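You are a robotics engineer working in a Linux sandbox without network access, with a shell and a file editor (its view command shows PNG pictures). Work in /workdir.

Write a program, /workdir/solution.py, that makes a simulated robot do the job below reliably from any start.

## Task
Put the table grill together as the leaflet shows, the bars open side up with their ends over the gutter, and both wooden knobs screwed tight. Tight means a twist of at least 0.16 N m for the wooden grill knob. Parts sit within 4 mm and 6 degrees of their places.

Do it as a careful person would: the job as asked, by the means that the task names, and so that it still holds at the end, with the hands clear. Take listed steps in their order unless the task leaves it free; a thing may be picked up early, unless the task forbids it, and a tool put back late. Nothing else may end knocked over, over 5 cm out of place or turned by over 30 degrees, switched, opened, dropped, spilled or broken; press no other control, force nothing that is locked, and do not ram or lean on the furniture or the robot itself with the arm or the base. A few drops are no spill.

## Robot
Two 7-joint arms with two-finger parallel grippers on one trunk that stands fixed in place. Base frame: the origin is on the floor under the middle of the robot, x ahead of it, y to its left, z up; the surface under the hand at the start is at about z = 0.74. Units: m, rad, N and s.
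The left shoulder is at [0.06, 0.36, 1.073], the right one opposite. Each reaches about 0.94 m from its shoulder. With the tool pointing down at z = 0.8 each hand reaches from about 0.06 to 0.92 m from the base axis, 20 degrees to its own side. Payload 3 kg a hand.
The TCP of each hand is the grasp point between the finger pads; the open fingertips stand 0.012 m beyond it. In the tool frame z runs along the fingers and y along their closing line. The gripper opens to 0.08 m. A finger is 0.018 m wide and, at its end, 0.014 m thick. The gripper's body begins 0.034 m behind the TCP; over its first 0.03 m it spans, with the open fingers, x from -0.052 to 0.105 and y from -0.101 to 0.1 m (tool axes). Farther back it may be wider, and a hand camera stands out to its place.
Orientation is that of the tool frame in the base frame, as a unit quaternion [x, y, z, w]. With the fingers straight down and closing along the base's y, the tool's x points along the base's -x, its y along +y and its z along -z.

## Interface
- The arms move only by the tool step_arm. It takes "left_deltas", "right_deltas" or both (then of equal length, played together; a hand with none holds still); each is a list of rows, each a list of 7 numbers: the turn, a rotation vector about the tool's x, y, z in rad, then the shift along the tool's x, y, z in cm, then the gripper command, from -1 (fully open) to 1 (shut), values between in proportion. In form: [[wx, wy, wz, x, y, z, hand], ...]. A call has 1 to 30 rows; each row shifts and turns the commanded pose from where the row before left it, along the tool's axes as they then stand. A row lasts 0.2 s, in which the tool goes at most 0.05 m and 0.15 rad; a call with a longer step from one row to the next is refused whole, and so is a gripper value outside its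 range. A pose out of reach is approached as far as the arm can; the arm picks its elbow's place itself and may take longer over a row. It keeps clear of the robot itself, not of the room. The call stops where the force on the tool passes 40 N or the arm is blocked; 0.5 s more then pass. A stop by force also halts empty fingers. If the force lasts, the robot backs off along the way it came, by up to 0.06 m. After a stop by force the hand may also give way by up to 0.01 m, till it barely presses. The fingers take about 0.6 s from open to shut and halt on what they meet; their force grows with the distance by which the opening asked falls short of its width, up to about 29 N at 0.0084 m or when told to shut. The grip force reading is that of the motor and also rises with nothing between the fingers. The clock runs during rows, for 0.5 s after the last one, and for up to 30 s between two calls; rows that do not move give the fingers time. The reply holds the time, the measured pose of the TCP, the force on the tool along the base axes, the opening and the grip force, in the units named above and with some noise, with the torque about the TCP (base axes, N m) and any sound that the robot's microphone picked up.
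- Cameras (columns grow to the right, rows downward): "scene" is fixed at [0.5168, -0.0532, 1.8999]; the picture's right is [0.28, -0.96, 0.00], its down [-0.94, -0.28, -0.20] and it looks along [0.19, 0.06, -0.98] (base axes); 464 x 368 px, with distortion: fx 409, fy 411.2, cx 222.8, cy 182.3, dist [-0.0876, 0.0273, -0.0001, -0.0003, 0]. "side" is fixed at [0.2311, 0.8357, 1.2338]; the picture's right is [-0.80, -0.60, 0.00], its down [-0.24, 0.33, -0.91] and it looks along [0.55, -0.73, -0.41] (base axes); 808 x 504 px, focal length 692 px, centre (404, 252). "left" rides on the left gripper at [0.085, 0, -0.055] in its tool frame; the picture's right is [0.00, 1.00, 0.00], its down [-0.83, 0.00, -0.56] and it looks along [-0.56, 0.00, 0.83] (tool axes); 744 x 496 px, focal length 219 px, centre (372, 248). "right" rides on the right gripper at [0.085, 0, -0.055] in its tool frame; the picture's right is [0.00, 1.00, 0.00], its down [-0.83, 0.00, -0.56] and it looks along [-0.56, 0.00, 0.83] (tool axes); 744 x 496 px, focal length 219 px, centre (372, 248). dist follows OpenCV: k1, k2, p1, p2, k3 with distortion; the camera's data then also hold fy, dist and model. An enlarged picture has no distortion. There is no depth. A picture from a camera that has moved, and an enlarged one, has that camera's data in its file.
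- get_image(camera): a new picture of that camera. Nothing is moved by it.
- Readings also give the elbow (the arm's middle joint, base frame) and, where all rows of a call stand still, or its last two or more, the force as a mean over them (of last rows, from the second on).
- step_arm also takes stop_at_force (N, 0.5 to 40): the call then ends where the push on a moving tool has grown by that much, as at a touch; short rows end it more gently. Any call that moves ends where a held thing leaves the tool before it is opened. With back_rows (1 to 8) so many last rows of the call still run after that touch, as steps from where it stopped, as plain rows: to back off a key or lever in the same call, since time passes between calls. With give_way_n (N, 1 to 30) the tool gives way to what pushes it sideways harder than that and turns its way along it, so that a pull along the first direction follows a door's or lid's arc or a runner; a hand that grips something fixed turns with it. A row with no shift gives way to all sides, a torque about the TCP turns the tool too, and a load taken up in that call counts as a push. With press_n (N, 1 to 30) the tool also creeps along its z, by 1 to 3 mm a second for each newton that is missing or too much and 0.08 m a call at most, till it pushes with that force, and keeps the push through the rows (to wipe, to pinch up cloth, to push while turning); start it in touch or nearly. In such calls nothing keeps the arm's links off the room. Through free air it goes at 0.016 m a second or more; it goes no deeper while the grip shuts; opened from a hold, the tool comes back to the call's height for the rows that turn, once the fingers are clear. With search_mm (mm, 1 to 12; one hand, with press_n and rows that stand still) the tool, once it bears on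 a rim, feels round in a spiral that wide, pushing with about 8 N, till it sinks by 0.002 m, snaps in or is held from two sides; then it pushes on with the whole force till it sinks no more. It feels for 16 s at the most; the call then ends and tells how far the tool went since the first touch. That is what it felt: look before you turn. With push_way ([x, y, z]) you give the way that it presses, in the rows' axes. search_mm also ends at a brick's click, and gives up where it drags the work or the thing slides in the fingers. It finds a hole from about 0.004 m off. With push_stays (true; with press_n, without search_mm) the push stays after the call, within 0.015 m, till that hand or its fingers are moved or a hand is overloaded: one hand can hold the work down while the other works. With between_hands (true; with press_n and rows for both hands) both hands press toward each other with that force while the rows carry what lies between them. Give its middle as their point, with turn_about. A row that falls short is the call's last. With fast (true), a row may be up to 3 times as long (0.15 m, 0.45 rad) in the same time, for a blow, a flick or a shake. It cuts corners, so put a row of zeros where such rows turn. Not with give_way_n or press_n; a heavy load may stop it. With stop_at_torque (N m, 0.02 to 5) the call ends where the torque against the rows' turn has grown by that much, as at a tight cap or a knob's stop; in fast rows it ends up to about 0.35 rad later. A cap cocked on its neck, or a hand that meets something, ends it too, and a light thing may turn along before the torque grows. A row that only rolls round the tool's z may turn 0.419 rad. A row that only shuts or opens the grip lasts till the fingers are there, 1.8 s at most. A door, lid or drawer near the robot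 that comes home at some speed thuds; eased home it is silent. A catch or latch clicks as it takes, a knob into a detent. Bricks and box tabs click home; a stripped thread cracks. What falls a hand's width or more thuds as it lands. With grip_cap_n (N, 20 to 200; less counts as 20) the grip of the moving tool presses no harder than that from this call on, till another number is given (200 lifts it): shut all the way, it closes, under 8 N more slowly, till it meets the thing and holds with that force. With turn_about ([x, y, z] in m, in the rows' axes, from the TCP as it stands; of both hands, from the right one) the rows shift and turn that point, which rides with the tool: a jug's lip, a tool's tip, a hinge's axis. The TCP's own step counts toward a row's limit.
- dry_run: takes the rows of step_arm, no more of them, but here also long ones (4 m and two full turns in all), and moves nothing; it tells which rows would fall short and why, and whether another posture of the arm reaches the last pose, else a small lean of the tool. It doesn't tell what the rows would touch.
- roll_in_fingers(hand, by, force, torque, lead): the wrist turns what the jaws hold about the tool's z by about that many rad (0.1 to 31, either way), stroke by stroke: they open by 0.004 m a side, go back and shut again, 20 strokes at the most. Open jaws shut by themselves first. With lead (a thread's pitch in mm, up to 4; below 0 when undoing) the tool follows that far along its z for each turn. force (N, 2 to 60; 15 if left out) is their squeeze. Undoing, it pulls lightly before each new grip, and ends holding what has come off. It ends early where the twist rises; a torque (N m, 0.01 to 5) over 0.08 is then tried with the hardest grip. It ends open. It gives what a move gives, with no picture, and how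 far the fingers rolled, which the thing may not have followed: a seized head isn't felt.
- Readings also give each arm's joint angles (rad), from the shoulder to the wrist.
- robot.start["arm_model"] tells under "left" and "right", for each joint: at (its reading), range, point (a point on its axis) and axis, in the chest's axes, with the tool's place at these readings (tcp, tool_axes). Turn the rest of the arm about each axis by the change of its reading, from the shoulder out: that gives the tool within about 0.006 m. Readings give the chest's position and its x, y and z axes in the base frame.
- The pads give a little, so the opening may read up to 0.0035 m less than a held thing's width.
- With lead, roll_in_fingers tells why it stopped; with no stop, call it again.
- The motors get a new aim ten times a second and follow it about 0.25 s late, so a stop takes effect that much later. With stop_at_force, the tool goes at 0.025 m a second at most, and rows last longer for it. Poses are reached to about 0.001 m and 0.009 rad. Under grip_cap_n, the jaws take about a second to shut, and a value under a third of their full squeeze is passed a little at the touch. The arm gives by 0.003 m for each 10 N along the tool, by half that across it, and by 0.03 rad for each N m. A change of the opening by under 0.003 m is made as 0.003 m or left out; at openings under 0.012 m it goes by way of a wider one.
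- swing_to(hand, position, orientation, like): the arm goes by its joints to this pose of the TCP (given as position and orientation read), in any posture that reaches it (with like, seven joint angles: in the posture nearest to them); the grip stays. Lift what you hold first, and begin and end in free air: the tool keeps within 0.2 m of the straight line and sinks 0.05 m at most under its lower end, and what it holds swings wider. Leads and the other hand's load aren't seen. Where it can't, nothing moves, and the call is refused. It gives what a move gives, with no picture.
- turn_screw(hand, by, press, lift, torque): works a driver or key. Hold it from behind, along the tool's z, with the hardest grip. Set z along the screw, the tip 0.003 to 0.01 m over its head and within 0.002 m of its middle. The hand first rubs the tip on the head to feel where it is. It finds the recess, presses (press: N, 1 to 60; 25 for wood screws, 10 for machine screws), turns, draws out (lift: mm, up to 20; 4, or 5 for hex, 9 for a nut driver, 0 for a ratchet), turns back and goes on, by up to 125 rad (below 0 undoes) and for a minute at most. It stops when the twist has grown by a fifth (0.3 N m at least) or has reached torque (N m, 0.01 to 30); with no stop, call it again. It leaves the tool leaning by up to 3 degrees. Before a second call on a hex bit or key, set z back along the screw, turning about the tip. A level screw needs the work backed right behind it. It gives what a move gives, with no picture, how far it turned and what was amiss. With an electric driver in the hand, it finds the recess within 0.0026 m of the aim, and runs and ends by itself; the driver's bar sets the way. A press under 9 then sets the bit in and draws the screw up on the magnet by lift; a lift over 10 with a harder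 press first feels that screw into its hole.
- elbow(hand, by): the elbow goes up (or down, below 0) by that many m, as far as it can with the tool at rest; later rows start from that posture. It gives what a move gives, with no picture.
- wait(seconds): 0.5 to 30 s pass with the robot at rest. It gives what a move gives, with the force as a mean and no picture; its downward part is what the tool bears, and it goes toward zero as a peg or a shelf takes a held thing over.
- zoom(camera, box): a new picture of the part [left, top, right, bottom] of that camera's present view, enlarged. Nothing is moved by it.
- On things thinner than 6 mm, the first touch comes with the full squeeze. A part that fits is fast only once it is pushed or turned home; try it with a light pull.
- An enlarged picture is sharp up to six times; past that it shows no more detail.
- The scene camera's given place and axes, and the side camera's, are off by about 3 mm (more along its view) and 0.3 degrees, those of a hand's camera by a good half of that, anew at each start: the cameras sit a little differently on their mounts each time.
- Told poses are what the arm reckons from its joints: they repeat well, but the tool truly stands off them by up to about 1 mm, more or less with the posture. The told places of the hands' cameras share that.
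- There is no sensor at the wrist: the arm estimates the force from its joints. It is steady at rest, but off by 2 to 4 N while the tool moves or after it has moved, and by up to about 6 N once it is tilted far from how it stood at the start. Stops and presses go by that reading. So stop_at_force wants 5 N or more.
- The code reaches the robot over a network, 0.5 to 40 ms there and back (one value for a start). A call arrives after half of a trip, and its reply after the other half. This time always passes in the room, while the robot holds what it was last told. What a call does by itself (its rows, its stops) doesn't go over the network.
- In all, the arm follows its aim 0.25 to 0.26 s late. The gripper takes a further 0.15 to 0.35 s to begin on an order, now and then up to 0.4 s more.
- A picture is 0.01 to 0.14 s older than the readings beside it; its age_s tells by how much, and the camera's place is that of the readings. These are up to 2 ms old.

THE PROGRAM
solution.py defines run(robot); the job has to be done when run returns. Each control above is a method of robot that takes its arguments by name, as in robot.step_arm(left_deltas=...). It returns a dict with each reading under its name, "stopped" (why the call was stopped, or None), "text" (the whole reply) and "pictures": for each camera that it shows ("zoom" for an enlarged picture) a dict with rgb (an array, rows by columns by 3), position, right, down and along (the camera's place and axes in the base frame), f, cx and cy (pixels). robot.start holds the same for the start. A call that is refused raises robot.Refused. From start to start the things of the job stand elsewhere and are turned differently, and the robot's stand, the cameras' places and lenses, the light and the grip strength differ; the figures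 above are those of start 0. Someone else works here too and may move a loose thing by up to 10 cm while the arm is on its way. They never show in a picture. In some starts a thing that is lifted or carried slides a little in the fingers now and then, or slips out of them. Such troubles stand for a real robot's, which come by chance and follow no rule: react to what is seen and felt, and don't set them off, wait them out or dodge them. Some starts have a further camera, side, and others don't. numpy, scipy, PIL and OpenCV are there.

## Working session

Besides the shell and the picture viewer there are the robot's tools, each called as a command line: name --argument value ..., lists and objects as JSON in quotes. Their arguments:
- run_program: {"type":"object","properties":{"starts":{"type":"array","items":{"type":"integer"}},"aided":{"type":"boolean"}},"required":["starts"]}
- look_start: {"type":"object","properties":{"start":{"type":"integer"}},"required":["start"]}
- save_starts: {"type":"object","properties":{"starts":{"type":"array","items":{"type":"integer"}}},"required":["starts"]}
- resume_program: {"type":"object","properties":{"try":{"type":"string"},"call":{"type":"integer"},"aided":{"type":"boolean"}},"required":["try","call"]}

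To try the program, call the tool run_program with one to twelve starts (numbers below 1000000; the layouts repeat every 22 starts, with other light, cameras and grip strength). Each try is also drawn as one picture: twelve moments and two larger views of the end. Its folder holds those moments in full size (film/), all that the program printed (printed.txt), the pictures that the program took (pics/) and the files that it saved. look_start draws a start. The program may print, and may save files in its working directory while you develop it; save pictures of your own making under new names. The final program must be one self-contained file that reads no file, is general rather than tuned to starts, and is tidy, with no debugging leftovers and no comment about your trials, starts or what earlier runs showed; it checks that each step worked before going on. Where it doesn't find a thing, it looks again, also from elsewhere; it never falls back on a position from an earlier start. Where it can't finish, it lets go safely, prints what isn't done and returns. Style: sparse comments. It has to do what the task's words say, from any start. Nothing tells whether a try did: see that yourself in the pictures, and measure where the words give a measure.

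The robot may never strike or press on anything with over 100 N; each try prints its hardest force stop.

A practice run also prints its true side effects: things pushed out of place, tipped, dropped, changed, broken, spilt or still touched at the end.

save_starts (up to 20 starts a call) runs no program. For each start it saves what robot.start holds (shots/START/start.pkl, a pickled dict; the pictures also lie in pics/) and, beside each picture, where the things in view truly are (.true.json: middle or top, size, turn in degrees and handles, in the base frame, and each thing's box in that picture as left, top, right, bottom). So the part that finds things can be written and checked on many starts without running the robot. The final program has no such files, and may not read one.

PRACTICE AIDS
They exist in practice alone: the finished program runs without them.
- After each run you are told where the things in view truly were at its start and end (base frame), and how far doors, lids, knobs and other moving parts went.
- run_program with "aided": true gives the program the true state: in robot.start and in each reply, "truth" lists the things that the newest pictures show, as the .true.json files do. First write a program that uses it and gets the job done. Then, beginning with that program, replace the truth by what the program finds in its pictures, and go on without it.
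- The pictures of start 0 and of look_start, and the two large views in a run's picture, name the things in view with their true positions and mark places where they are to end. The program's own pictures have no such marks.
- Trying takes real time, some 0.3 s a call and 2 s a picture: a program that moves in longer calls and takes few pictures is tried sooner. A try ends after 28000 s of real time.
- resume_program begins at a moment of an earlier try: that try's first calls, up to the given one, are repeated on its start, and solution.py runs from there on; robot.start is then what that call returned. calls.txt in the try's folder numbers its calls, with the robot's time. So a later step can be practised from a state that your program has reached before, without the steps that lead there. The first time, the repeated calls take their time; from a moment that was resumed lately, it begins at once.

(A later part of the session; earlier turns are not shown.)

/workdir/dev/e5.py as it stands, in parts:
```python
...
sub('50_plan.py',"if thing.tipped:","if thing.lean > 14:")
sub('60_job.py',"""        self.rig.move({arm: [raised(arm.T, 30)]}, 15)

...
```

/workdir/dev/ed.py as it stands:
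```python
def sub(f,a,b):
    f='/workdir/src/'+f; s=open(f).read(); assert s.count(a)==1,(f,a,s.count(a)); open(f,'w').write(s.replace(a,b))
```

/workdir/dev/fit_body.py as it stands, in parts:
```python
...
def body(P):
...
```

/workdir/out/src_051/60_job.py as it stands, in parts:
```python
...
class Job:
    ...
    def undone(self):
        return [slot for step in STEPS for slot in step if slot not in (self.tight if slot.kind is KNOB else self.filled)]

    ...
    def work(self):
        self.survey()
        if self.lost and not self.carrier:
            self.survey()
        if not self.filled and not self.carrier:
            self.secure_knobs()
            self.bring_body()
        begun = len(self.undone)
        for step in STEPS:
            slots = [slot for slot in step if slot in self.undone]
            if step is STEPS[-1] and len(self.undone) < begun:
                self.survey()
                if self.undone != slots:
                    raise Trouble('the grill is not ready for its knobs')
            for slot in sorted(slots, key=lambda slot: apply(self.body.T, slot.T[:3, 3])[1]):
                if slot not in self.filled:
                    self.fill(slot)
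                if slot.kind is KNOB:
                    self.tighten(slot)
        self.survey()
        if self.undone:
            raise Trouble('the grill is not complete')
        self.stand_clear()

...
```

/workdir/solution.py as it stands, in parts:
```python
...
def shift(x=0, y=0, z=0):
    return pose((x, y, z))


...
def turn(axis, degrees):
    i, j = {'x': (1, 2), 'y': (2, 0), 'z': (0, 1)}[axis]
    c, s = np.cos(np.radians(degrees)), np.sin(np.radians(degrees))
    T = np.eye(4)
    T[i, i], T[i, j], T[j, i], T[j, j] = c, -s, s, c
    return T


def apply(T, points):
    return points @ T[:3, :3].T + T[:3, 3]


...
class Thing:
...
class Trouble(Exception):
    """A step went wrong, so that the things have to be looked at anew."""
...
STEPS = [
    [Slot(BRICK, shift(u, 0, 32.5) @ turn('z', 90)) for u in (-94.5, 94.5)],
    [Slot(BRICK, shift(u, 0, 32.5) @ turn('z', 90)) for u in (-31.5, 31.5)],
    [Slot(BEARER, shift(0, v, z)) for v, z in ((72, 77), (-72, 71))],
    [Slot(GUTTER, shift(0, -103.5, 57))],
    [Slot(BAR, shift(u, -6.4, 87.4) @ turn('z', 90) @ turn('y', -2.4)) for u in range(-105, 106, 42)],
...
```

run_program --starts '[183,184,185,186]' --aided false

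```text
start 183: the program ran to its end; ended at 1017 s after 560 calls; force stops 0; side effects: none; picture: runs/051_start183/film.png
truly, at the start (base frame, m): table grill body middle [0.803, 0.035, 0.781], turned 88.0 degrees; grill bar middle [0.837, 0.491, 0.766], turned -91.0 degrees; grill bar middle [0.837, 0.453, 0.766], turned -91.0 degrees; grill bar middle [0.836, 0.415, 0.766], turned -91.0 degrees; grill bar middle [0.835, 0.377, 0.766], turned -91.0 degrees; grill bar middle [0.834, 0.339, 0.766], turned -91.0 degrees; grill bar middle [0.834, 0.301, 0.766], turned -91.0 degrees; notched bearer middle [0.8, -0.205, 0.766], turned 0.0 degrees; notched bearer middle [0.8, -0.242, 0.766], turned 0.0 degrees; grease gutter middle [0.8, -0.29, 0.762], turned 0.0 degrees; fire brick middle [0.728, -0.344, 0.763], turned -90.0 degrees; fire brick middle [0.728, -0.408, 0.763], turned -90.0 degrees; fire brick middle [0.872, -0.344, 0.763], turned -90.0 degrees; fire brick middle [0.872, -0.408, 0.763], turned -90.0 degrees; wooden grill knob middle [0.626, 0.263, 0.756], turned -109.0 degrees; wooden grill knob middle [0.657, 0.339, 0.767], turned -123.0 degrees
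truly, at the end (base frame, m): table grill body middle [0.679, 0.012, 0.781], turned 90.0 degrees; grill bar middle [0.669, 0.074, 0.828], turned -90.0 degrees; grill bar middle [0.668, 0.116, 0.828], turned -90.0 degrees; grill bar middle [0.667, 0.032, 0.828], turned 89.0 degrees; grill bar middle [0.667, -0.01, 0.828], turned 90.0 degrees; grill bar middle [0.667, -0.052, 0.828], turned 89.0 degrees; grill bar middle [0.667, -0.094, 0.828], turned -91.0 degrees; notched bearer middle [0.733, 0.01, 0.811], turned 89.0 degrees; notched bearer middle [0.59, 0.011, 0.817], turned 90.0 degrees; grease gutter middle [0.766, 0.011, 0.797], turned 89.0 degrees; fire brick middle [0.661, -0.083, 0.772], turned -91.0 degrees; fire brick middle [0.661, -0.021, 0.772], turned -91.0 degrees; fire brick middle [0.663, 0.108, 0.772], turned -90.0 degrees; fire brick middle [0.661, 0.043, 0.772], turned -90.0 degrees; wooden grill knob middle [0.663, 0.185, 0.828], turned -83.0 degrees; wooden grill knob middle [0.66, -0.161, 0.828], turned 143.0 degrees

start 184: the program ran to its end; ended at 1019 s after 557 calls; force stops 0; side effects: none; picture: runs/051_start184/film.png
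truly, at the start (base frame, m): table grill body middle [0.691, -0.061, 0.781], turned -86.0 degrees; grill bar middle [0.775, 0.38, 0.766], turned -89.0 degrees; grill bar middle [0.776, 0.342, 0.766], turned -89.0 degrees; grill bar middle [0.776, 0.304, 0.766], turned -89.0 degrees; grill bar middle [0.776, 0.266, 0.766], turned -89.0 degrees; grill bar middle [0.777, 0.228, 0.766], turned -89.0 degrees; grill bar middle [0.777, 0.19, 0.766], turned -89.0 degrees; notched bearer middle [0.75, -0.305, 0.766], turned 0.0 degrees; notched bearer middle [0.75, -0.342, 0.766], turned 0.0 degrees; grease gutter middle [0.75, -0.39, 0.762], turned 0.0 degrees; fire brick middle [0.678, -0.444, 0.763], turned -90.0 degrees; fire brick middle [0.678, -0.508, 0.763], turned -90.0 degrees; fire brick middle [0.822, -0.444, 0.763], turned -90.0 degrees; fire brick middle [0.822, -0.508, 0.763], turned -90.0 degrees; wooden grill knob middle [0.624, 0.313, 0.767], turned 1.0 degrees; wooden grill knob middle [0.624, 0.234, 0.777], turned -179.0 degrees
truly, at the end (base frame, m): table grill body middle [0.624, -0.05, 0.781], turned -90.0 degrees; grill bar middle [0.635, 0.054, 0.828], turned -90.0 degrees; grill bar middle [0.636, 0.012, 0.828], turned 90.0 degrees; grill bar middle [0.634, -0.03, 0.828], turned 90.0 degrees; grill bar middle [0.635, -0.072, 0.828], turned 90.0 degrees; grill bar middle [0.636, -0.114, 0.828], turned 90.0 degrees; grill bar middle [0.634, -0.156, 0.828], turned -90.0 degrees; notched bearer middle [0.569, -0.051, 0.811], turned 90.0 degrees; notched bearer middle [0.713, -0.05, 0.817], turned 90.0 degrees; grease gutter middle [0.538, -0.05, 0.797], turned 90.0 degrees; fire brick middle [0.64, 0.044, 0.772], turned -90.0 degrees; fire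 brick middle [0.641, -0.082, 0.772], turned -90.0 degrees; fire brick middle [0.641, -0.146, 0.772], turned -90.0 degrees; fire brick middle [0.641, -0.018, 0.772], turned -90.0 degrees; wooden grill knob middle [0.642, -0.223, 0.828], turned 40.0 degrees; wooden grill knob middle [0.64, 0.123, 0.828], turned 166.0 degrees

start 185: the program ran to its end; ended at 1296 s after 698 calls; force stops 0; side effects: none; picture: runs/051_start185/film.png
truly, at the start (base frame, m): table grill body middle [0.727, 0.004, 0.781], turned 178.0 degrees; grill bar middle [0.805, 0.436, 0.766], turned -86.0 degrees; grill bar middle [0.808, 0.398, 0.766], turned -86.0 degrees; grill bar middle [0.811, 0.36, 0.766], turned -86.0 degrees; grill bar middle [0.813, 0.322, 0.766], turned -86.0 degrees; grill bar middle [0.816, 0.284, 0.766], turned -86.0 degrees; grill bar middle [0.819, 0.246, 0.766], turned -86.0 degrees; notched bearer middle [0.75, -0.255, 0.766], turned 0.0 degrees; notched bearer middle [0.75, -0.292, 0.766], turned 0.0 degrees; grease gutter middle [0.75, -0.34, 0.762], turned 0.0 degrees; fire brick middle [0.678, -0.394, 0.763], turned -90.0 degrees; fire brick middle [0.678, -0.458, 0.763], turned -90.0 degrees; fire brick middle [0.822, -0.394, 0.763], turned -90.0 degrees; fire brick middle [0.822, -0.458, 0.763], turned -90.0 degrees; wooden grill knob middle [0.59, 0.358, 0.756], turned 61.0 degrees; wooden grill knob middle [0.625, 0.287, 0.767], turned -179.0 degrees
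truly, at the end (base frame, m): table grill body middle [0.642, -0.01, 0.781], turned -91.0 degrees; grill bar middle [0.653, 0.052, 0.828], turned -90.0 degrees; grill bar middle [0.654, 0.094, 0.828], turned -90.0 degrees; grill bar middle [0.653, 0.01, 0.828], turned 90.0 degrees; grill bar middle [0.652, -0.032, 0.828], turned 90.0 degrees; grill bar middle [0.653, -0.074, 0.828], turned 90.0 degrees; grill bar middle [0.652, -0.115, 0.828], turned -90.0 degrees; notched bearer middle [0.588, -0.01, 0.811], turned 89.0 degrees; notched bearer middle [0.732, -0.011, 0.817], turned 89.0 degrees; grease gutter middle [0.557, -0.009, 0.797], turned 89.0 degrees; fire brick middle [0.659, -0.105, 0.772], turned -91.0 degrees; fire brick middle [0.658, -0.042, 0.772], turned -91.0 degrees; fire brick middle [0.661, 0.086, 0.772], turned -91.0 degrees; fire brick middle [0.659, 0.022, 0.772], turned -91.0 degrees; wooden grill knob middle [0.662, 0.163, 0.828], turned 60.0 degrees; wooden grill knob middle [0.658, -0.183, 0.828], turned 16.0 degrees
Setback: the knob cannot be put in as it is held

start 186: the program ran to its end; ended at 1139 s after 639 calls; force stops 0; side effects: none; picture: runs/051_start186/film.png
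truly, at the start (base frame, m): table grill body middle [0.767, -0.014, 0.781], turned 97.0 degrees; grill bar middle [0.851, 0.443, 0.766], turned -91.0 degrees; grill bar middle [0.851, 0.405, 0.766], turned -91.0 degrees; grill bar middle [0.85, 0.367, 0.766], turned -91.0 degrees; grill bar middle [0.85, 0.329, 0.766], turned -91.0 degrees; grill bar middle [0.849, 0.291, 0.766], turned -91.0 degrees; grill bar middle [0.848, 0.253, 0.766], turned -91.0 degrees; notched bearer middle [0.8, -0.255, 0.766], turned 0.0 degrees; notched bearer middle [0.8, -0.292, 0.766], turned 0.0 degrees; grease gutter middle [0.8, -0.34, 0.762], turned 0.0 degrees; fire brick middle [0.728, -0.394, 0.763], turned -90.0 degrees; fire brick middle [0.728, -0.458, 0.763], turned -90.0 degrees; fire brick middle [0.872, -0.394, 0.763], turned -90.0 degrees; fire brick middle [0.872, -0.458, 0.763], turned -90.0 degrees; wooden grill knob middle [0.687, 0.438, 0.767], turned -90.0 degrees; wooden grill knob middle [0.67, 0.247, 0.767], turned -155.0 degrees
truly, at the end (base frame, m): table grill body middle [0.689, -0.03, 0.781], turned 90.0 degrees; grill bar middle [0.677, 0.032, 0.828], turned -89.0 degrees; grill bar middle [0.677, 0.074, 0.828], turned -89.0 degrees; grill bar middle [0.677, -0.01, 0.828], turned 91.0 degrees; grill bar middle [0.678, -0.051, 0.828], turned 91.0 degrees; grill bar middle [0.679, -0.094, 0.828], turned 91.0 degrees; grill bar middle [0.679, -0.135, 0.828], turned -89.0 degrees; notched bearer middle [0.599, -0.031, 0.817], turned 90.0 degrees; notched bearer middle [0.744, -0.03, 0.811], turned 90.0 degrees; grease gutter middle [0.776, -0.029, 0.797], turned 90.0 degrees; fire brick middle [0.672, -0.126, 0.772], turned -90.0 degrees; fire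 brick middle [0.671, -0.062, 0.772], turned -90.0 degrees; fire brick middle [0.67, 0.066, 0.772], turned -90.0 degrees; fire brick middle [0.671, 0.003, 0.772], turned -89.0 degrees; wooden grill knob middle [0.67, 0.143, 0.828], turned 130.0 degrees; wooden grill knob middle [0.673, -0.203, 0.828], turned -133.0 degrees
Setback: stopped in row 10 (left hand): the held thing left the tool; the commanded pose is now the measured one
```

```bash
cd /workdir/dev && python3 - <<'E'
from ed import sub
sub('60_job.py','''        begun = len(self.undone)
        for step in STEPS:
            slots = [slot for slot in step if slot in self.undone]
            if step is STEPS[-1] and len(self.undone) < begun:
                self.survey()
                if self.undone != slots:
                    raise Trouble('the grill is not ready for its knobs')
            for slot in sorted(slots, key=lambda slot: apply(self.body.T, slot.T[:3, 3])[1]):
                if slot not in self.filled:
''','''        begun = self.undone
        for step in STEPS:
            if step is STEPS[-1] and self.undone != begun:
                self.survey()
            slots = [slot for slot in step if slot in self.undone]
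            for slot in sorted(slots, key=lambda slot: apply(self.body.T, slot.T[:3, 3])[1]):
                if self.undone[0] not in step:
                    raise Trouble('an earlier step has come undone')
                if slot not in self.filled:
''')
E
python3 build.py final && cd .. && cp solution.py out/final_052.py && rm -rf out/src_052 && cp -r src out/src_052 && diff out/final_051.py solution.py; python3 - <<'E'
import sys; sys.path.insert(0,'/workdir')
import solution as S, numpy as np
class J(S.Job):
    def __init__(s, knock):
        s.filled, s.tight, s.lost, s.trace, s.knock = {}, set(), [], [], knock
        s.body = S.Thing(S.BODY, S.shift(620,0,740) @ S.turn('z',-90))
    carrier = None
    def survey(s): s.trace.append('S')
    def secure_knobs(s): pass
    def bring_body(s): pass
    def stand_clear(s): s.trace.append('clear')
    def fill(s, slot):
        if s.knock and len(s.filled) == 12:
            s.knock = False; del s.filled[list(s.filled)[-2]]
        s.filled[slot] = 1; s.trace.append(slot.kind.name)
    def tighten(s, slot): s.tight.add(slot); s.trace.append('T')
for knock in (False, True):
    j = J(knock)
    for _ in range(3):
        try: j.work(); break
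        except S.Trouble as t: j.trace.append('<%s>' % t)
    print(' '.join(j.trace))
E
```

```text
2226c2226
<         begun = len(self.undone)
---
>         begun = self.undone
2228,2229c2228
<             slots = [slot for slot in step if slot in self.undone]
<             if step is STEPS[-1] and len(self.undone) < begun:
---
>             if step is STEPS[-1] and self.undone != begun:
2231,2232c2230
<                 if self.undone != slots:
<                     raise Trouble('the grill is not ready for its knobs')
---
>             slots = [slot for slot in step if slot in self.undone]
2233a2232,2233
>                 if self.undone[0] not in step:
>                     raise Trouble('an earlier step has come undone')
S brick brick brick brick bearer bearer gutter bar bar bar bar bar bar S knob T knob T S clear
S brick brick brick brick bearer bearer gutter bar bar bar bar bar bar S <an earlier step has come undone> S bar S knob T knob T S clear
```

run_program --starts '[187,188,189,190,191,192,193,194,195,196]' --aided false

```text
start 187: the program ran to its end; ended at 1073 s after 564 calls; force stops 0; side effects: none; picture: runs/052_start187/film.png
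truly, at the start (base frame, m): table grill body middle [0.74, -0.181, 0.781], turned -1.0 degrees; grill bar middle [0.763, 0.344, 0.766], turned -84.0 degrees; grill bar middle [0.767, 0.307, 0.766], turned -84.0 degrees; grill bar middle [0.771, 0.269, 0.766], turned -84.0 degrees; grill bar middle [0.776, 0.231, 0.766], turned -84.0 degrees; grill bar middle [0.78, 0.193, 0.766], turned -84.0 degrees; grill bar middle [0.784, 0.155, 0.766], turned -84.0 degrees; notched bearer middle [0.75, -0.355, 0.766], turned 1.0 degrees; notched bearer middle [0.751, -0.392, 0.766], turned 1.0 degrees; grease gutter middle [0.752, -0.44, 0.762], turned 1.0 degrees; fire brick middle [0.681, -0.496, 0.763], turned -89.0 degrees; fire brick middle [0.683, -0.56, 0.763], turned -89.0 degrees; fire brick middle [0.825, -0.492, 0.763], turned -89.0 degrees; fire brick middle [0.827, -0.556, 0.763], turned -89.0 degrees; wooden grill knob middle [0.623, 0.235, 0.767], turned 137.0 degrees; wooden grill knob middle [0.627, 0.184, 0.777], turned -174.0 degrees
truly, at the end (base frame, m): table grill body middle [0.613, -0.059, 0.781], turned -88.0 degrees; grill bar middle [0.623, 0.004, 0.828], turned -89.0 degrees; grill bar middle [0.621, 0.046, 0.828], turned -89.0 degrees; grill bar middle [0.625, -0.038, 0.828], turned 91.0 degrees; grill bar middle [0.625, -0.08, 0.828], turned 91.0 degrees; grill bar middle [0.626, -0.122, 0.828], turned 91.0 degrees; grill bar middle [0.626, -0.164, 0.828], turned -89.0 degrees; notched bearer middle [0.702, -0.057, 0.817], turned 92.0 degrees; notched bearer middle [0.558, -0.061, 0.811], turned 92.0 degrees; grease gutter middle [0.528, -0.062, 0.797], turned 92.0 degrees; fire brick middle [0.633, -0.155, 0.772], turned -88.0 degrees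; fire brick middle [0.631, -0.091, 0.772], turned -88.0 degrees; fire brick middle [0.627, 0.037, 0.772], turned -88.0 degrees; fire brick middle [0.629, -0.027, 0.772], turned -89.0 degrees; wooden grill knob middle [0.625, 0.114, 0.828], turned -172.0 degrees; wooden grill knob middle [0.636, -0.232, 0.828], turned 162.0 degrees

start 188: the program ran to its end; ended at 1169 s after 620 calls; force stops 0; side effects: none; picture: runs/052_start188/film.png
truly, at the start (base frame, m): table grill body middle [0.738, 0.041, 0.781], turned -1.0 degrees; grill bar middle [0.796, 0.442, 0.766], turned -102.0 degrees; grill bar middle [0.788, 0.405, 0.766], turned -102.0 degrees; grill bar middle [0.78, 0.368, 0.766], turned -102.0 degrees; grill bar middle [0.772, 0.331, 0.766], turned -102.0 degrees; grill bar middle [0.764, 0.293, 0.766], turned -102.0 degrees; grill bar middle [0.756, 0.256, 0.766], turned -102.0 degrees; notched bearer middle [0.726, -0.257, 0.766], turned 0.0 degrees; notched bearer middle [0.727, -0.294, 0.766], turned 0.0 degrees; grease gutter middle [0.727, -0.342, 0.762], turned 0.0 degrees; fire brick middle [0.655, -0.396, 0.763], turned -90.0 degrees; fire brick middle [0.656, -0.46, 0.763], turned -90.0 degrees; fire brick middle [0.799, -0.395, 0.763], turned -90.0 degrees; fire brick middle [0.8, -0.459, 0.763], turned -90.0 degrees; wooden grill knob middle [0.58, 0.439, 0.76], turned 108.0 degrees; wooden grill knob middle [0.608, 0.181, 0.756], turned 92.0 degrees
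truly, at the end (base frame, m): table grill body middle [0.622, -0.049, 0.781], turned -89.0 degrees; grill bar middle [0.631, 0.013, 0.828], turned -89.0 degrees; grill bar middle [0.63, 0.055, 0.828], turned -89.0 degrees; grill bar middle [0.634, -0.029, 0.828], turned 91.0 degrees; grill bar middle [0.634, -0.071, 0.828], turned 91.0 degrees; grill bar middle [0.636, -0.113, 0.828], turned 91.0 degrees; grill bar middle [0.636, -0.155, 0.828], turned -89.0 degrees; notched bearer middle [0.711, -0.048, 0.817], turned 91.0 degrees; notched bearer middle [0.568, -0.051, 0.811], turned 91.0 degrees; grease gutter middle [0.537, -0.051, 0.797], turned 91.0 degrees; fire brick middle [0.641, -0.143, 0.772], turned -89.0 degrees; fire brick middle [0.64, -0.082, 0.772], turned -89.0 degrees; fire brick middle [0.638, 0.046, 0.772], turned -89.0 degrees; fire brick middle [0.638, -0.019, 0.772], turned -89.0 degrees; wooden grill knob middle [0.636, 0.124, 0.828], turned -4.0 degrees; wooden grill knob middle [0.643, -0.222, 0.828], turned -151.0 degrees
Setback: the knob is not where it was

start 189: the program ran to its end; ended at 1097 s after 610 calls; force stops 0; side effects: none; picture: runs/052_start189/film.png
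truly, at the start (base frame, m): table grill body middle [0.76, -0.064, 0.781], turned -94.0 degrees; grill bar middle [0.845, 0.38, 0.766], turned -90.0 degrees; grill bar middle [0.845, 0.342, 0.766], turned -90.0 degrees; grill bar middle [0.845, 0.304, 0.766], turned -90.0 degrees; grill bar middle [0.845, 0.266, 0.766], turned -90.0 degrees; grill bar middle [0.845, 0.228, 0.766], turned -90.0 degrees; grill bar middle [0.845, 0.19, 0.766], turned -90.0 degrees; notched bearer middle [0.8, -0.305, 0.766], turned 0.0 degrees; notched bearer middle [0.8, -0.342, 0.766], turned 0.0 degrees; grease gutter middle [0.8, -0.39, 0.762], turned 0.0 degrees; fire brick middle [0.728, -0.444, 0.763], turned -90.0 degrees; fire brick middle [0.728, -0.508, 0.763], turned -90.0 degrees; fire brick middle [0.872, -0.444, 0.763], turned -90.0 degrees; fire brick middle [0.872, -0.508, 0.763], turned -90.0 degrees; wooden grill knob middle [0.699, 0.285, 0.767], turned 102.0 degrees; wooden grill knob middle [0.668, 0.209, 0.767], turned 143.0 degrees
truly, at the end (base frame, m): table grill body middle [0.665, -0.03, 0.781], turned -90.0 degrees; grill bar middle [0.676, 0.031, 0.828], turned -90.0 degrees; grill bar middle [0.676, 0.073, 0.828], turned -90.0 degrees; grill bar middle [0.677, -0.01, 0.828], turned 90.0 degrees; grill bar middle [0.676, -0.053, 0.828], turned 90.0 degrees; grill bar middle [0.676, -0.095, 0.828], turned 90.0 degrees; grill bar middle [0.675, -0.136, 0.828], turned -90.0 degrees; notched bearer middle [0.755, -0.032, 0.817], turned 90.0 degrees; notched bearer middle [0.61, -0.031, 0.811], turned 90.0 degrees; grease gutter middle [0.579, -0.03, 0.797], turned 90.0 degrees; fire brick middle [0.681, -0.127, 0.772], turned -90.0 degrees; fire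 brick middle [0.682, 0.0, 0.772], turned -90.0 degrees; fire brick middle [0.68, -0.064, 0.772], turned -90.0 degrees; fire brick middle [0.682, 0.065, 0.772], turned -90.0 degrees; wooden grill knob middle [0.681, -0.204, 0.828], turned 161.0 degrees; wooden grill knob middle [0.683, 0.142, 0.828], turned -170.0 degrees
Setback: the brick is not where it was

start 190: the program ran to its end; ended at 1265 s after 680 calls; force stops 0; side effects: none; picture: runs/052_start190/film.png
truly, at the start (base frame, m): table grill body middle [0.77, 0.033, 0.781], turned 178.0 degrees; grill bar middle [0.833, 0.484, 0.766], turned -87.0 degrees; grill bar middle [0.835, 0.446, 0.766], turned -87.0 degrees; grill bar middle [0.837, 0.408, 0.766], turned -87.0 degrees; grill bar middle [0.839, 0.37, 0.766], turned -87.0 degrees; grill bar middle [0.841, 0.332, 0.766], turned -87.0 degrees; grill bar middle [0.844, 0.294, 0.766], turned -87.0 degrees; notched bearer middle [0.8, -0.205, 0.766], turned 0.0 degrees; notched bearer middle [0.8, -0.242, 0.766], turned 0.0 degrees; grease gutter middle [0.8, -0.29, 0.762], turned 0.0 degrees; fire brick middle [0.728, -0.344, 0.763], turned -90.0 degrees; fire brick middle [0.728, -0.408, 0.763], turned -90.0 degrees; fire brick middle [0.872, -0.344, 0.763], turned -90.0 degrees; fire brick middle [0.872, -0.408, 0.763], turned -90.0 degrees; wooden grill knob middle [0.641, 0.475, 0.767], turned 28.0 degrees; wooden grill knob middle [0.694, 0.209, 0.756], turned -86.0 degrees
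truly, at the end (base frame, m): table grill body middle [0.665, 0.0, 0.781], turned -92.0 degrees; grill bar middle [0.681, 0.104, 0.828], turned -92.0 degrees; grill bar middle [0.679, 0.062, 0.828], turned 88.0 degrees; grill bar middle [0.677, 0.02, 0.828], turned 88.0 degrees; grill bar middle [0.674, -0.022, 0.828], turned 88.0 degrees; grill bar middle [0.673, -0.064, 0.828], turned 88.0 degrees; grill bar middle [0.671, -0.106, 0.828], turned -92.0 degrees; notched bearer middle [0.754, -0.004, 0.817], turned 88.0 degrees; notched bearer middle [0.61, 0.002, 0.811], turned 88.0 degrees; grease gutter middle [0.579, 0.004, 0.797], turned 88.0 degrees; fire brick middle [0.677, -0.094, 0.772], turned -92.0 degrees; fire brick middle [0.681, -0.033, 0.772], turned -92.0 degrees; fire brick middle [0.685, 0.095, 0.772], turned -92.0 degrees; fire brick middle [0.683, 0.031, 0.772], turned -92.0 degrees; wooden grill knob middle [0.675, -0.173, 0.828], turned -160.0 degrees; wooden grill knob middle [0.69, 0.172, 0.828], turned 159.0 degrees
Setback: the brick is not where it was
Setback: stopped in row 5 (left hand): the held thing left the tool; the commanded pose is now the measured one

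start 191: the program ran to its end; ended at 1097 s after 616 calls; force stops 1, the hardest at 40 N; side effects: none; picture: runs/052_start191/film.png
truly, at the start (base frame, m): table grill body middle [0.734, 0.052, 0.781], turned -90.0 degrees; grill bar middle [0.795, 0.48, 0.766], turned -90.0 degrees; grill bar middle [0.795, 0.442, 0.766], turned -90.0 degrees; grill bar middle [0.795, 0.404, 0.766], turned -90.0 degrees; grill bar middle [0.795, 0.366, 0.766], turned -90.0 degrees; grill bar middle [0.795, 0.328, 0.766], turned -90.0 degrees; grill bar middle [0.795, 0.29, 0.766], turned -90.0 degrees; notched bearer middle [0.75, -0.205, 0.766], turned 0.0 degrees; notched bearer middle [0.75, -0.242, 0.766], turned 0.0 degrees; grease gutter middle [0.75, -0.29, 0.762], turned 0.0 degrees; fire brick middle [0.678, -0.344, 0.763], turned -90.0 degrees; fire brick middle [0.678, -0.408, 0.763], turned -90.0 degrees; fire brick middle [0.822, -0.344, 0.763], turned -90.0 degrees; fire brick middle [0.822, -0.408, 0.763], turned -90.0 degrees; wooden grill knob middle [0.613, 0.439, 0.767], turned 44.0 degrees; wooden grill knob middle [0.613, 0.322, 0.767], turned -102.0 degrees
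truly, at the end (base frame, m): table grill body middle [0.624, 0.031, 0.781], turned -90.0 degrees; grill bar middle [0.795, 0.48, 0.766], turned -90.0 degrees; grill bar middle [0.795, 0.442, 0.766], turned -90.0 degrees; grill bar middle [0.795, 0.404, 0.766], turned -90.0 degrees; grill bar middle [0.795, 0.366, 0.766], turned -90.0 degrees; grill bar middle [0.795, 0.328, 0.766], turned -90.0 degrees; grill bar middle [0.795, 0.29, 0.766], turned -90.0 degrees; notched bearer middle [0.713, 0.032, 0.817], turned 90.0 degrees; notched bearer middle [0.751, -0.22, 0.761], turned 0.0 degrees; grease gutter middle [0.75, -0.29, 0.762], turned 0.0 degrees; fire brick middle [0.641, -0.064, 0.772], turned -90.0 degrees; fire brick middle [0.641, -0.002, 0.772], turned -90.0 degrees; fire brick middle [0.642, 0.126, 0.772], turned -90.0 degrees; fire brick middle [0.642, 0.062, 0.772], turned -90.0 degrees; wooden grill knob middle [0.638, 0.452, 0.766], turned 135.0 degrees; wooden grill knob middle [0.64, 0.323, 0.767], turned 168.0 degrees
Setback: stopped in row 4 (right hand): the held thing left the tool; the commanded pose is now the measured one
Setback: the fingers did not get round the bearer
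Setback: no bearer can be taken
Setback: no bearer can be taken
Setback: no bearer can be taken
Setback: no bearer can be taken
Setback: no bearer can be taken
Setback: no bearer can be taken
Setback: no bearer can be taken
Setback: stopped in row 24 (right hand): the arm was blocked (hand on something outside); the commanded pose is now the measured one
Not done: 1 x bearer, 1 x gutter, 6 x bar, 2 x knob

start 192: the program ran to its end; ended at 1481 s after 790 calls; force stops 0; side effects: none; picture: runs/052_start192/film.png
truly, at the start (base frame, m): table grill body middle [0.712, -0.117, 0.781], turned -92.0 degrees; grill bar middle [0.805, 0.342, 0.766], turned -89.0 degrees; grill bar middle [0.806, 0.304, 0.766], turned -89.0 degrees; grill bar middle [0.806, 0.266, 0.766], turned -89.0 degrees; grill bar middle [0.807, 0.228, 0.766], turned -89.0 degrees; grill bar middle [0.808, 0.19, 0.766], turned -89.0 degrees; grill bar middle [0.808, 0.152, 0.766], turned -89.0 degrees; notched bearer middle [0.75, -0.355, 0.766], turned 0.0 degrees; notched bearer middle [0.75, -0.392, 0.766], turned 0.0 degrees; grease gutter middle [0.75, -0.44, 0.762], turned 0.0 degrees; fire brick middle [0.678, -0.494, 0.763], turned -90.0 degrees; fire brick middle [0.678, -0.558, 0.763], turned -90.0 degrees; fire brick middle [0.896, -0.263, 0.752], turned -161.0 degrees; fire brick middle [0.822, -0.558, 0.763], turned -90.0 degrees; wooden grill knob middle [0.546, 0.222, 0.756], turned 48.0 degrees; wooden grill knob middle [0.631, 0.137, 0.767], turned 61.0 degrees
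truly, at the end (base frame, m): table grill body middle [0.624, -0.061, 0.781], turned -90.0 degrees; grill bar middle [0.636, 0.001, 0.828], turned -90.0 degrees; grill bar middle [0.637, 0.043, 0.828], turned -90.0 degrees; grill bar middle [0.635, -0.041, 0.828], turned 90.0 degrees; grill bar middle [0.634, -0.083, 0.828], turned 90.0 degrees; grill bar middle [0.635, -0.125, 0.828], turned 90.0 degrees; grill bar middle [0.635, -0.166, 0.828], turned -90.0 degrees; notched bearer middle [0.713, -0.062, 0.817], turned 90.0 degrees; notched bearer middle [0.57, -0.061, 0.811], turned 90.0 degrees; grease gutter middle [0.539, -0.061, 0.797], turned 90.0 degrees; fire brick middle [0.641, -0.154, 0.772], turned -90.0 degrees; fire brick middle [0.641, 0.032, 0.772], turned -90.0 degrees; fire brick middle [0.641, -0.029, 0.772], turned -90.0 degrees; fire brick middle [0.641, -0.094, 0.772], turned -90.0 degrees; wooden grill knob middle [0.641, -0.234, 0.828], turned 123.0 degrees; wooden grill knob middle [0.642, 0.112, 0.828], turned -121.0 degrees
Setback: the brick is not where it was
Setback: stopped in row 5 (right hand): the held thing left the tool; the commanded pose is now the measured one

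start 193: the program ran to its end; ended at 1053 s after 558 calls; force stops 0; side effects: none; picture: runs/052_start193/film.png
truly, at the start (base frame, m): table grill body middle [0.733, -0.007, 0.781], turned -93.0 degrees; grill bar middle [0.845, 0.43, 0.766], turned -90.0 degrees; grill bar middle [0.845, 0.392, 0.766], turned -90.0 degrees; grill bar middle [0.845, 0.354, 0.766], turned -90.0 degrees; grill bar middle [0.845, 0.316, 0.766], turned -90.0 degrees; grill bar middle [0.845, 0.278, 0.766], turned -90.0 degrees; grill bar middle [0.845, 0.24, 0.766], turned -90.0 degrees; notched bearer middle [0.8, -0.255, 0.766], turned 0.0 degrees; notched bearer middle [0.8, -0.292, 0.766], turned 0.0 degrees; grease gutter middle [0.8, -0.34, 0.762], turned 0.0 degrees; fire brick middle [0.728, -0.394, 0.763], turned -90.0 degrees; fire brick middle [0.641, -0.457, 0.762], turned -86.0 degrees; fire brick middle [0.872, -0.394, 0.763], turned -90.0 degrees; fire brick middle [0.872, -0.458, 0.763], turned -90.0 degrees; wooden grill knob middle [0.685, 0.361, 0.767], turned 23.0 degrees; wooden grill knob middle [0.691, 0.25, 0.767], turned -53.0 degrees
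truly, at the end (base frame, m): table grill body middle [0.664, -0.019, 0.781], turned -90.0 degrees; grill bar middle [0.676, 0.044, 0.828], turned -90.0 degrees; grill bar middle [0.676, 0.086, 0.828], turned -90.0 degrees; grill bar middle [0.677, 0.002, 0.828], turned 90.0 degrees; grill bar middle [0.675, -0.04, 0.828], turned 90.0 degrees; grill bar middle [0.676, -0.082, 0.828], turned 90.0 degrees; grill bar middle [0.676, -0.124, 0.828], turned -90.0 degrees; notched bearer middle [0.754, -0.019, 0.817], turned 90.0 degrees; notched bearer middle [0.609, -0.019, 0.811], turned 90.0 degrees; grease gutter middle [0.579, -0.019, 0.797], turned 90.0 degrees; fire brick middle [0.681, -0.115, 0.772], turned -90.0 degrees; fire brick middle [0.681, -0.051, 0.772], turned -90.0 degrees; fire brick middle [0.682, 0.077, 0.772], turned -90.0 degrees; fire brick middle [0.682, 0.013, 0.772], turned -89.0 degrees; wooden grill knob middle [0.682, 0.154, 0.828], turned 74.0 degrees; wooden grill knob middle [0.682, -0.192, 0.828], turned -126.0 degrees

start 194: the program ran to its end; ended at 1427 s after 873 calls; force stops 0; side effects: none; picture: runs/052_start194/film.png
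truly, at the start (base frame, m): table grill body middle [0.771, -0.02, 0.781], turned -93.0 degrees; grill bar middle [0.866, 0.43, 0.766], turned -95.0 degrees; grill bar middle [0.863, 0.392, 0.766], turned -95.0 degrees; grill bar middle [0.86, 0.354, 0.766], turned -95.0 degrees; grill bar middle [0.857, 0.317, 0.766], turned -95.0 degrees; grill bar middle [0.854, 0.279, 0.766], turned -95.0 degrees; grill bar middle [0.851, 0.241, 0.766], turned -95.0 degrees; notched bearer middle [0.8, -0.255, 0.766], turned 0.0 degrees; notched bearer middle [0.8, -0.292, 0.766], turned 0.0 degrees; grease gutter middle [0.8, -0.34, 0.762], turned 0.0 degrees; fire brick middle [0.728, -0.394, 0.763], turned -90.0 degrees; fire brick middle [0.728, -0.458, 0.763], turned -90.0 degrees; fire brick middle [0.872, -0.394, 0.763], turned -90.0 degrees; fire brick middle [0.872, -0.458, 0.763], turned -90.0 degrees; wooden grill knob middle [0.696, 0.418, 0.767], turned -19.0 degrees; wooden grill knob middle [0.665, 0.264, 0.767], turned 37.0 degrees
truly, at the end (base frame, m): table grill body middle [0.665, -0.02, 0.781], turned -90.0 degrees; grill bar middle [0.677, 0.042, 0.828], turned -90.0 degrees; grill bar middle [0.677, 0.084, 0.828], turned -90.0 degrees; grill bar middle [0.678, 0.0, 0.828], turned 90.0 degrees; grill bar middle [0.678, -0.042, 0.828], turned 90.0 degrees; grill bar middle [0.678, -0.084, 0.828], turned 90.0 degrees; grill bar middle [0.676, -0.126, 0.828], turned -90.0 degrees; notched bearer middle [0.755, -0.021, 0.817], turned 90.0 degrees; notched bearer middle [0.611, -0.02, 0.811], turned 90.0 degrees; grease gutter middle [0.579, -0.019, 0.797], turned 90.0 degrees; fire brick middle [0.682, -0.115, 0.772], turned -90.0 degrees; fire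 brick middle [0.682, -0.052, 0.772], turned -90.0 degrees; fire brick middle [0.683, 0.076, 0.772], turned -90.0 degrees; fire brick middle [0.682, 0.012, 0.772], turned -90.0 degrees; wooden grill knob middle [0.682, -0.193, 0.828], turned -94.0 degrees; wooden grill knob middle [0.684, 0.153, 0.828], turned 22.0 degrees
Setback: the bearer does not go in
Setback: the bearer does not go in
Setback: stopped in row 7 (left hand): the held thing left the tool; the commanded pose is now the measured one

start 195: the program ran to its end; ended at 1138 s after 592 calls; force stops 0; side effects: none; picture: runs/052_start195/film.png
truly, at the start (base frame, m): table grill body middle [0.738, 0.088, 0.781], turned -94.0 degrees; grill bar middle [0.795, 0.53, 0.766], turned -90.0 degrees; grill bar middle [0.795, 0.492, 0.766], turned -90.0 degrees; grill bar middle [0.795, 0.454, 0.766], turned -90.0 degrees; grill bar middle [0.795, 0.416, 0.766], turned -90.0 degrees; grill bar middle [0.795, 0.378, 0.766], turned -90.0 degrees; grill bar middle [0.795, 0.34, 0.766], turned -90.0 degrees; notched bearer middle [0.747, -0.155, 0.766], turned -2.0 degrees; notched bearer middle [0.745, -0.192, 0.766], turned -2.0 degrees; grease gutter middle [0.743, -0.24, 0.762], turned -2.0 degrees; fire brick middle [0.67, -0.291, 0.763], turned -92.0 degrees; fire brick middle [0.667, -0.355, 0.763], turned -92.0 degrees; fire brick middle [0.813, -0.297, 0.763], turned -92.0 degrees; fire brick middle [0.811, -0.36, 0.763], turned -92.0 degrees; wooden grill knob middle [0.562, 0.473, 0.756], turned 110.0 degrees; wooden grill knob middle [0.65, 0.364, 0.767], turned 115.0 degrees
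truly, at the end (base frame, m): table grill body middle [0.602, 0.08, 0.781], turned -90.0 degrees; grill bar middle [0.614, 0.143, 0.828], turned -90.0 degrees; grill bar middle [0.614, 0.185, 0.828], turned -90.0 degrees; grill bar middle [0.613, 0.101, 0.828], turned 90.0 degrees; grill bar middle [0.613, 0.059, 0.828], turned 90.0 degrees; grill bar middle [0.613, 0.017, 0.828], turned 90.0 degrees; grill bar middle [0.612, -0.025, 0.828], turned -90.0 degrees; notched bearer middle [0.548, 0.079, 0.811], turned 90.0 degrees; notched bearer middle [0.691, 0.08, 0.817], turned 90.0 degrees; grease gutter middle [0.515, 0.081, 0.797], turned 90.0 degrees; fire brick middle [0.62, -0.013, 0.772], turned -90.0 degrees; fire brick middle [0.619, 0.111, 0.772], turned -90.0 degrees; fire brick middle [0.62, 0.047, 0.772], turned 90.0 degrees; fire brick middle [0.619, 0.176, 0.772], turned -90.0 degrees; wooden grill knob middle [0.619, 0.253, 0.828], turned 5.0 degrees; wooden grill knob middle [0.62, -0.093, 0.828], turned -173.0 degrees
Setback: the brick is not where it was

start 196: the program ran to its end; ended at 1105 s after 597 calls; force stops 0; side effects: none; picture: runs/052_start196/film.png
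truly, at the start (base frame, m): table grill body middle [0.735, -0.054, 0.781], turned -85.0 degrees; grill bar middle [0.795, 0.38, 0.766], turned -90.0 degrees; grill bar middle [0.795, 0.342, 0.766], turned -90.0 degrees; grill bar middle [0.568, 0.315, 0.748], turned 4.0 degrees; grill bar middle [0.795, 0.266, 0.766], turned -90.0 degrees; grill bar middle [0.795, 0.228, 0.766], turned -90.0 degrees; grill bar middle [0.795, 0.19, 0.766], turned -90.0 degrees; notched bearer middle [0.742, -0.312, 0.766], turned 0.0 degrees; notched bearer middle [0.742, -0.349, 0.766], turned 0.0 degrees; grease gutter middle [0.852, -0.38, 0.762], turned -179.0 degrees; fire brick middle [0.67, -0.451, 0.763], turned -90.0 degrees; fire brick middle [0.67, -0.515, 0.763], turned -90.0 degrees; fire brick middle [0.814, -0.451, 0.763], turned -90.0 degrees; fire brick middle [0.814, -0.515, 0.763], turned -90.0 degrees; wooden grill knob middle [0.657, 0.311, 0.767], turned -30.0 degrees; wooden grill knob middle [0.645, 0.196, 0.767], turned 6.0 degrees
truly, at the end (base frame, m): table grill body middle [0.624, -0.05, 0.781], turned -90.0 degrees; grill bar middle [0.634, 0.012, 0.828], turned -90.0 degrees; grill bar middle [0.636, -0.029, 0.828], turned 90.0 degrees; grill bar middle [0.634, 0.054, 0.828], turned -90.0 degrees; grill bar middle [0.634, -0.114, 0.828], turned -90.0 degrees; grill bar middle [0.634, -0.072, 0.828], turned -90.0 degrees; grill bar middle [0.636, -0.156, 0.828], turned -90.0 degrees; notched bearer middle [0.714, -0.05, 0.817], turned 90.0 degrees; notched bearer middle [0.569, -0.051, 0.811], turned 90.0 degrees; grease gutter middle [0.539, -0.05, 0.797], turned -90.0 degrees; fire brick middle [0.641, -0.144, 0.772], turned -90.0 degrees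; fire brick middle [0.64, -0.08, 0.772], turned -89.0 degrees; fire brick middle [0.642, 0.044, 0.772], turned -90.0 degrees; fire brick middle [0.641, -0.019, 0.772], turned -90.0 degrees; wooden grill knob middle [0.641, 0.123, 0.828], turned -20.0 degrees; wooden grill knob middle [0.642, -0.223, 0.828], turned 36.0 degrees
```

View /workdir/runs/052_start191/film.png

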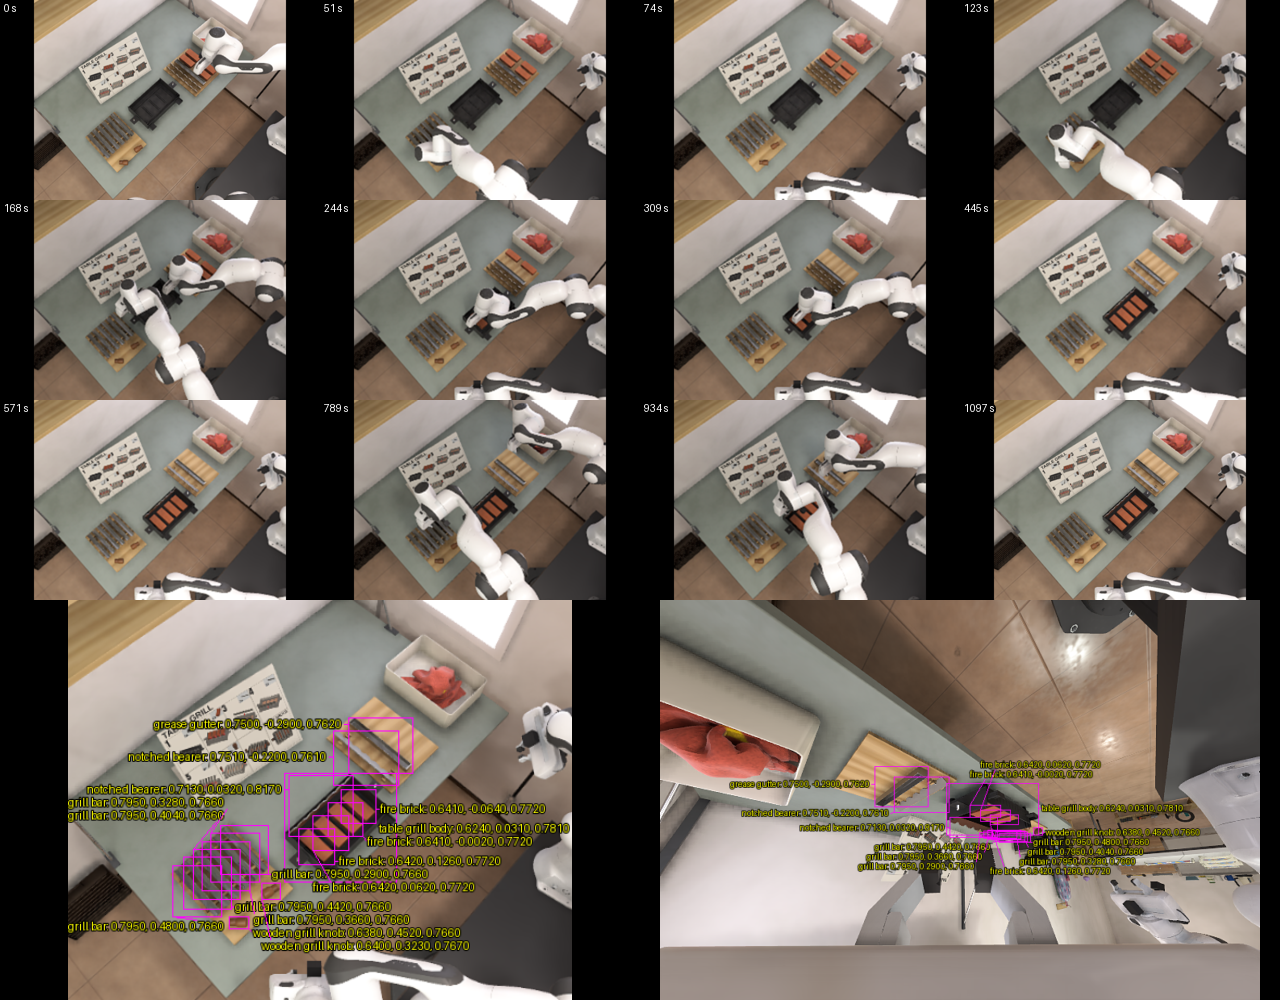

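```bash
cd /workdir/runs/052_start191; ls; ls pics | wc -l; ls pics | tail -12; ls film; grep -vn "dry_run\|zoom" calls.txt | sed -n '150,235p' | cut -c1-170; echo ...; tail -32 calls.txt | cut -c1-200
```

```text
calls.txt
film
film.png
pics
printed.txt
solution.py
558
653_zoom.json
653_zoom.png
654_zoom.json
654_zoom.png
655_zoom.json
655_zoom.png
656_zoom.json
656_zoom.png
657_zoom.json
657_zoom.png
658_zoom.json
658_zoom.png
00_0s.png
01_51s.png
02_74s.png
03_123s.png
04_168s.png
05_244s.png
06_309s.png
07_445s.png
08_571s.png
09_789s.png
10_934s.png
11_1097s.png
294:294 418.2 s step_arm
295:295 419.9 s step_arm
300:300 427.6 s step_arm
302:302 429.3 s step_arm
304:304 430.9 s step_arm
305:305 433.5 s step_arm
306:306 434.4 s step_arm
307:307 435.1 s step_arm
308:308 436.7 s step_arm
309:309 438.2 s step_arm
310:310 440.1 s step_arm
311:311 441.8 s step_arm
312:312 445.3 s swing_to
313:313 446.2 s step_arm
321:321 450.0 s swing_to
323:323 451.1 s step_arm
325:325 454.6 s swing_to
327:327 456.3 s step_arm
330:330 458.9 s step_arm
333:333 461.4 s step_arm
337:337 489.2 s step_arm
338:338 490.8 s step_arm
339:339 492.3 s step_arm
340:340 493.0 s step_arm
341:341 496.5 s swing_to
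342:342 497.4 s step_arm
343:343 500.9 s swing_to
344:344 501.8 s step_arm
352:352 505.6 s swing_to
354:354 506.8 s step_arm
356:356 510.3 s swing_to
358:358 511.5 s step_arm
361:361 514.0 s step_arm
364:364 516.6 s step_arm
370:370 559.6 s step_arm
371:371 561.1 s step_arm
372:372 562.6 s step_arm
373:373 563.3 s step_arm
374:374 566.8 s swing_to
375:375 567.7 s step_arm
376:376 571.2 s swing_to
377:377 572.1 s step_arm
385:385 575.8 s swing_to
387:387 576.9 s step_arm
389:389 580.4 s swing_to
391:391 581.5 s step_arm
394:394 584.1 s step_arm
397:397 586.6 s step_arm
401:401 611.7 s step_arm
402:402 613.2 s step_arm
403:403 614.8 s step_arm
404:404 615.5 s step_arm
405:405 618.9 s swing_to
406:406 619.8 s step_arm
407:407 623.4 s swing_to
408:408 624.3 s step_arm
416:416 627.9 s swing_to
418:418 629.1 s step_arm
420:420 632.4 s swing_to
422:422 633.5 s step_arm
425:425 636.1 s step_arm
428:428 638.7 s step_arm
432:432 665.6 s step_arm
433:433 667.1 s step_arm
434:434 668.7 s step_arm
435:435 669.4 s step_arm
436:436 672.8 s swing_to
437:437 673.7 s step_arm
438:438 677.3 s swing_to
439:439 678.2 s step_arm
447:447 682.0 s swing_to
449:449 683.2 s step_arm
451:451 686.6 s swing_to
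453:453 687.7 s step_arm
456:456 690.3 s step_arm
459:459 692.9 s step_arm
477:477 767.7 s step_arm
478:478 769.2 s step_arm
479:479 770.7 s step_arm
480:480 771.5 s step_arm
481:481 774.9 s swing_to
482:482 775.8 s step_arm
483:483 779.3 s swing_to
484:484 780.3 s step_arm
492:492 784.2 s swing_to
494:494 785.4 s step_arm
...
585 968.4 s zoom
586 985.1 s zoom
587 985.1 s zoom
588 990.4 s zoom
589 990.4 s zoom
590 1000.4 s zoom
591 1000.4 s zoom
592 1007.0 s zoom
593 1007.0 s zoom
594 1011.3 s zoom
595 1011.3 s zoom
596 1021.4 s zoom
597 1021.5 s zoom
598 1031.1 s zoom
599 1031.2 s zoom
600 1053.7 s zoom
601 1053.8 s zoom
602 1058.7 s zoom
603 1058.7 s zoom
604 1073.9 s zoom
605 1073.9 s zoom
606 1076.8 s zoom
607 1076.9 s zoom
608 1083.0 s swing_to
609 1083.9 s step_arm
610 1083.9 s dry_run
611 1089.8 s step_arm
612 1090.5 s step_arm
613 1091.8 s step_arm
614 1092.5 s step_arm
615 1096.2 s swing_to
616 1097.1 s step_arm
```

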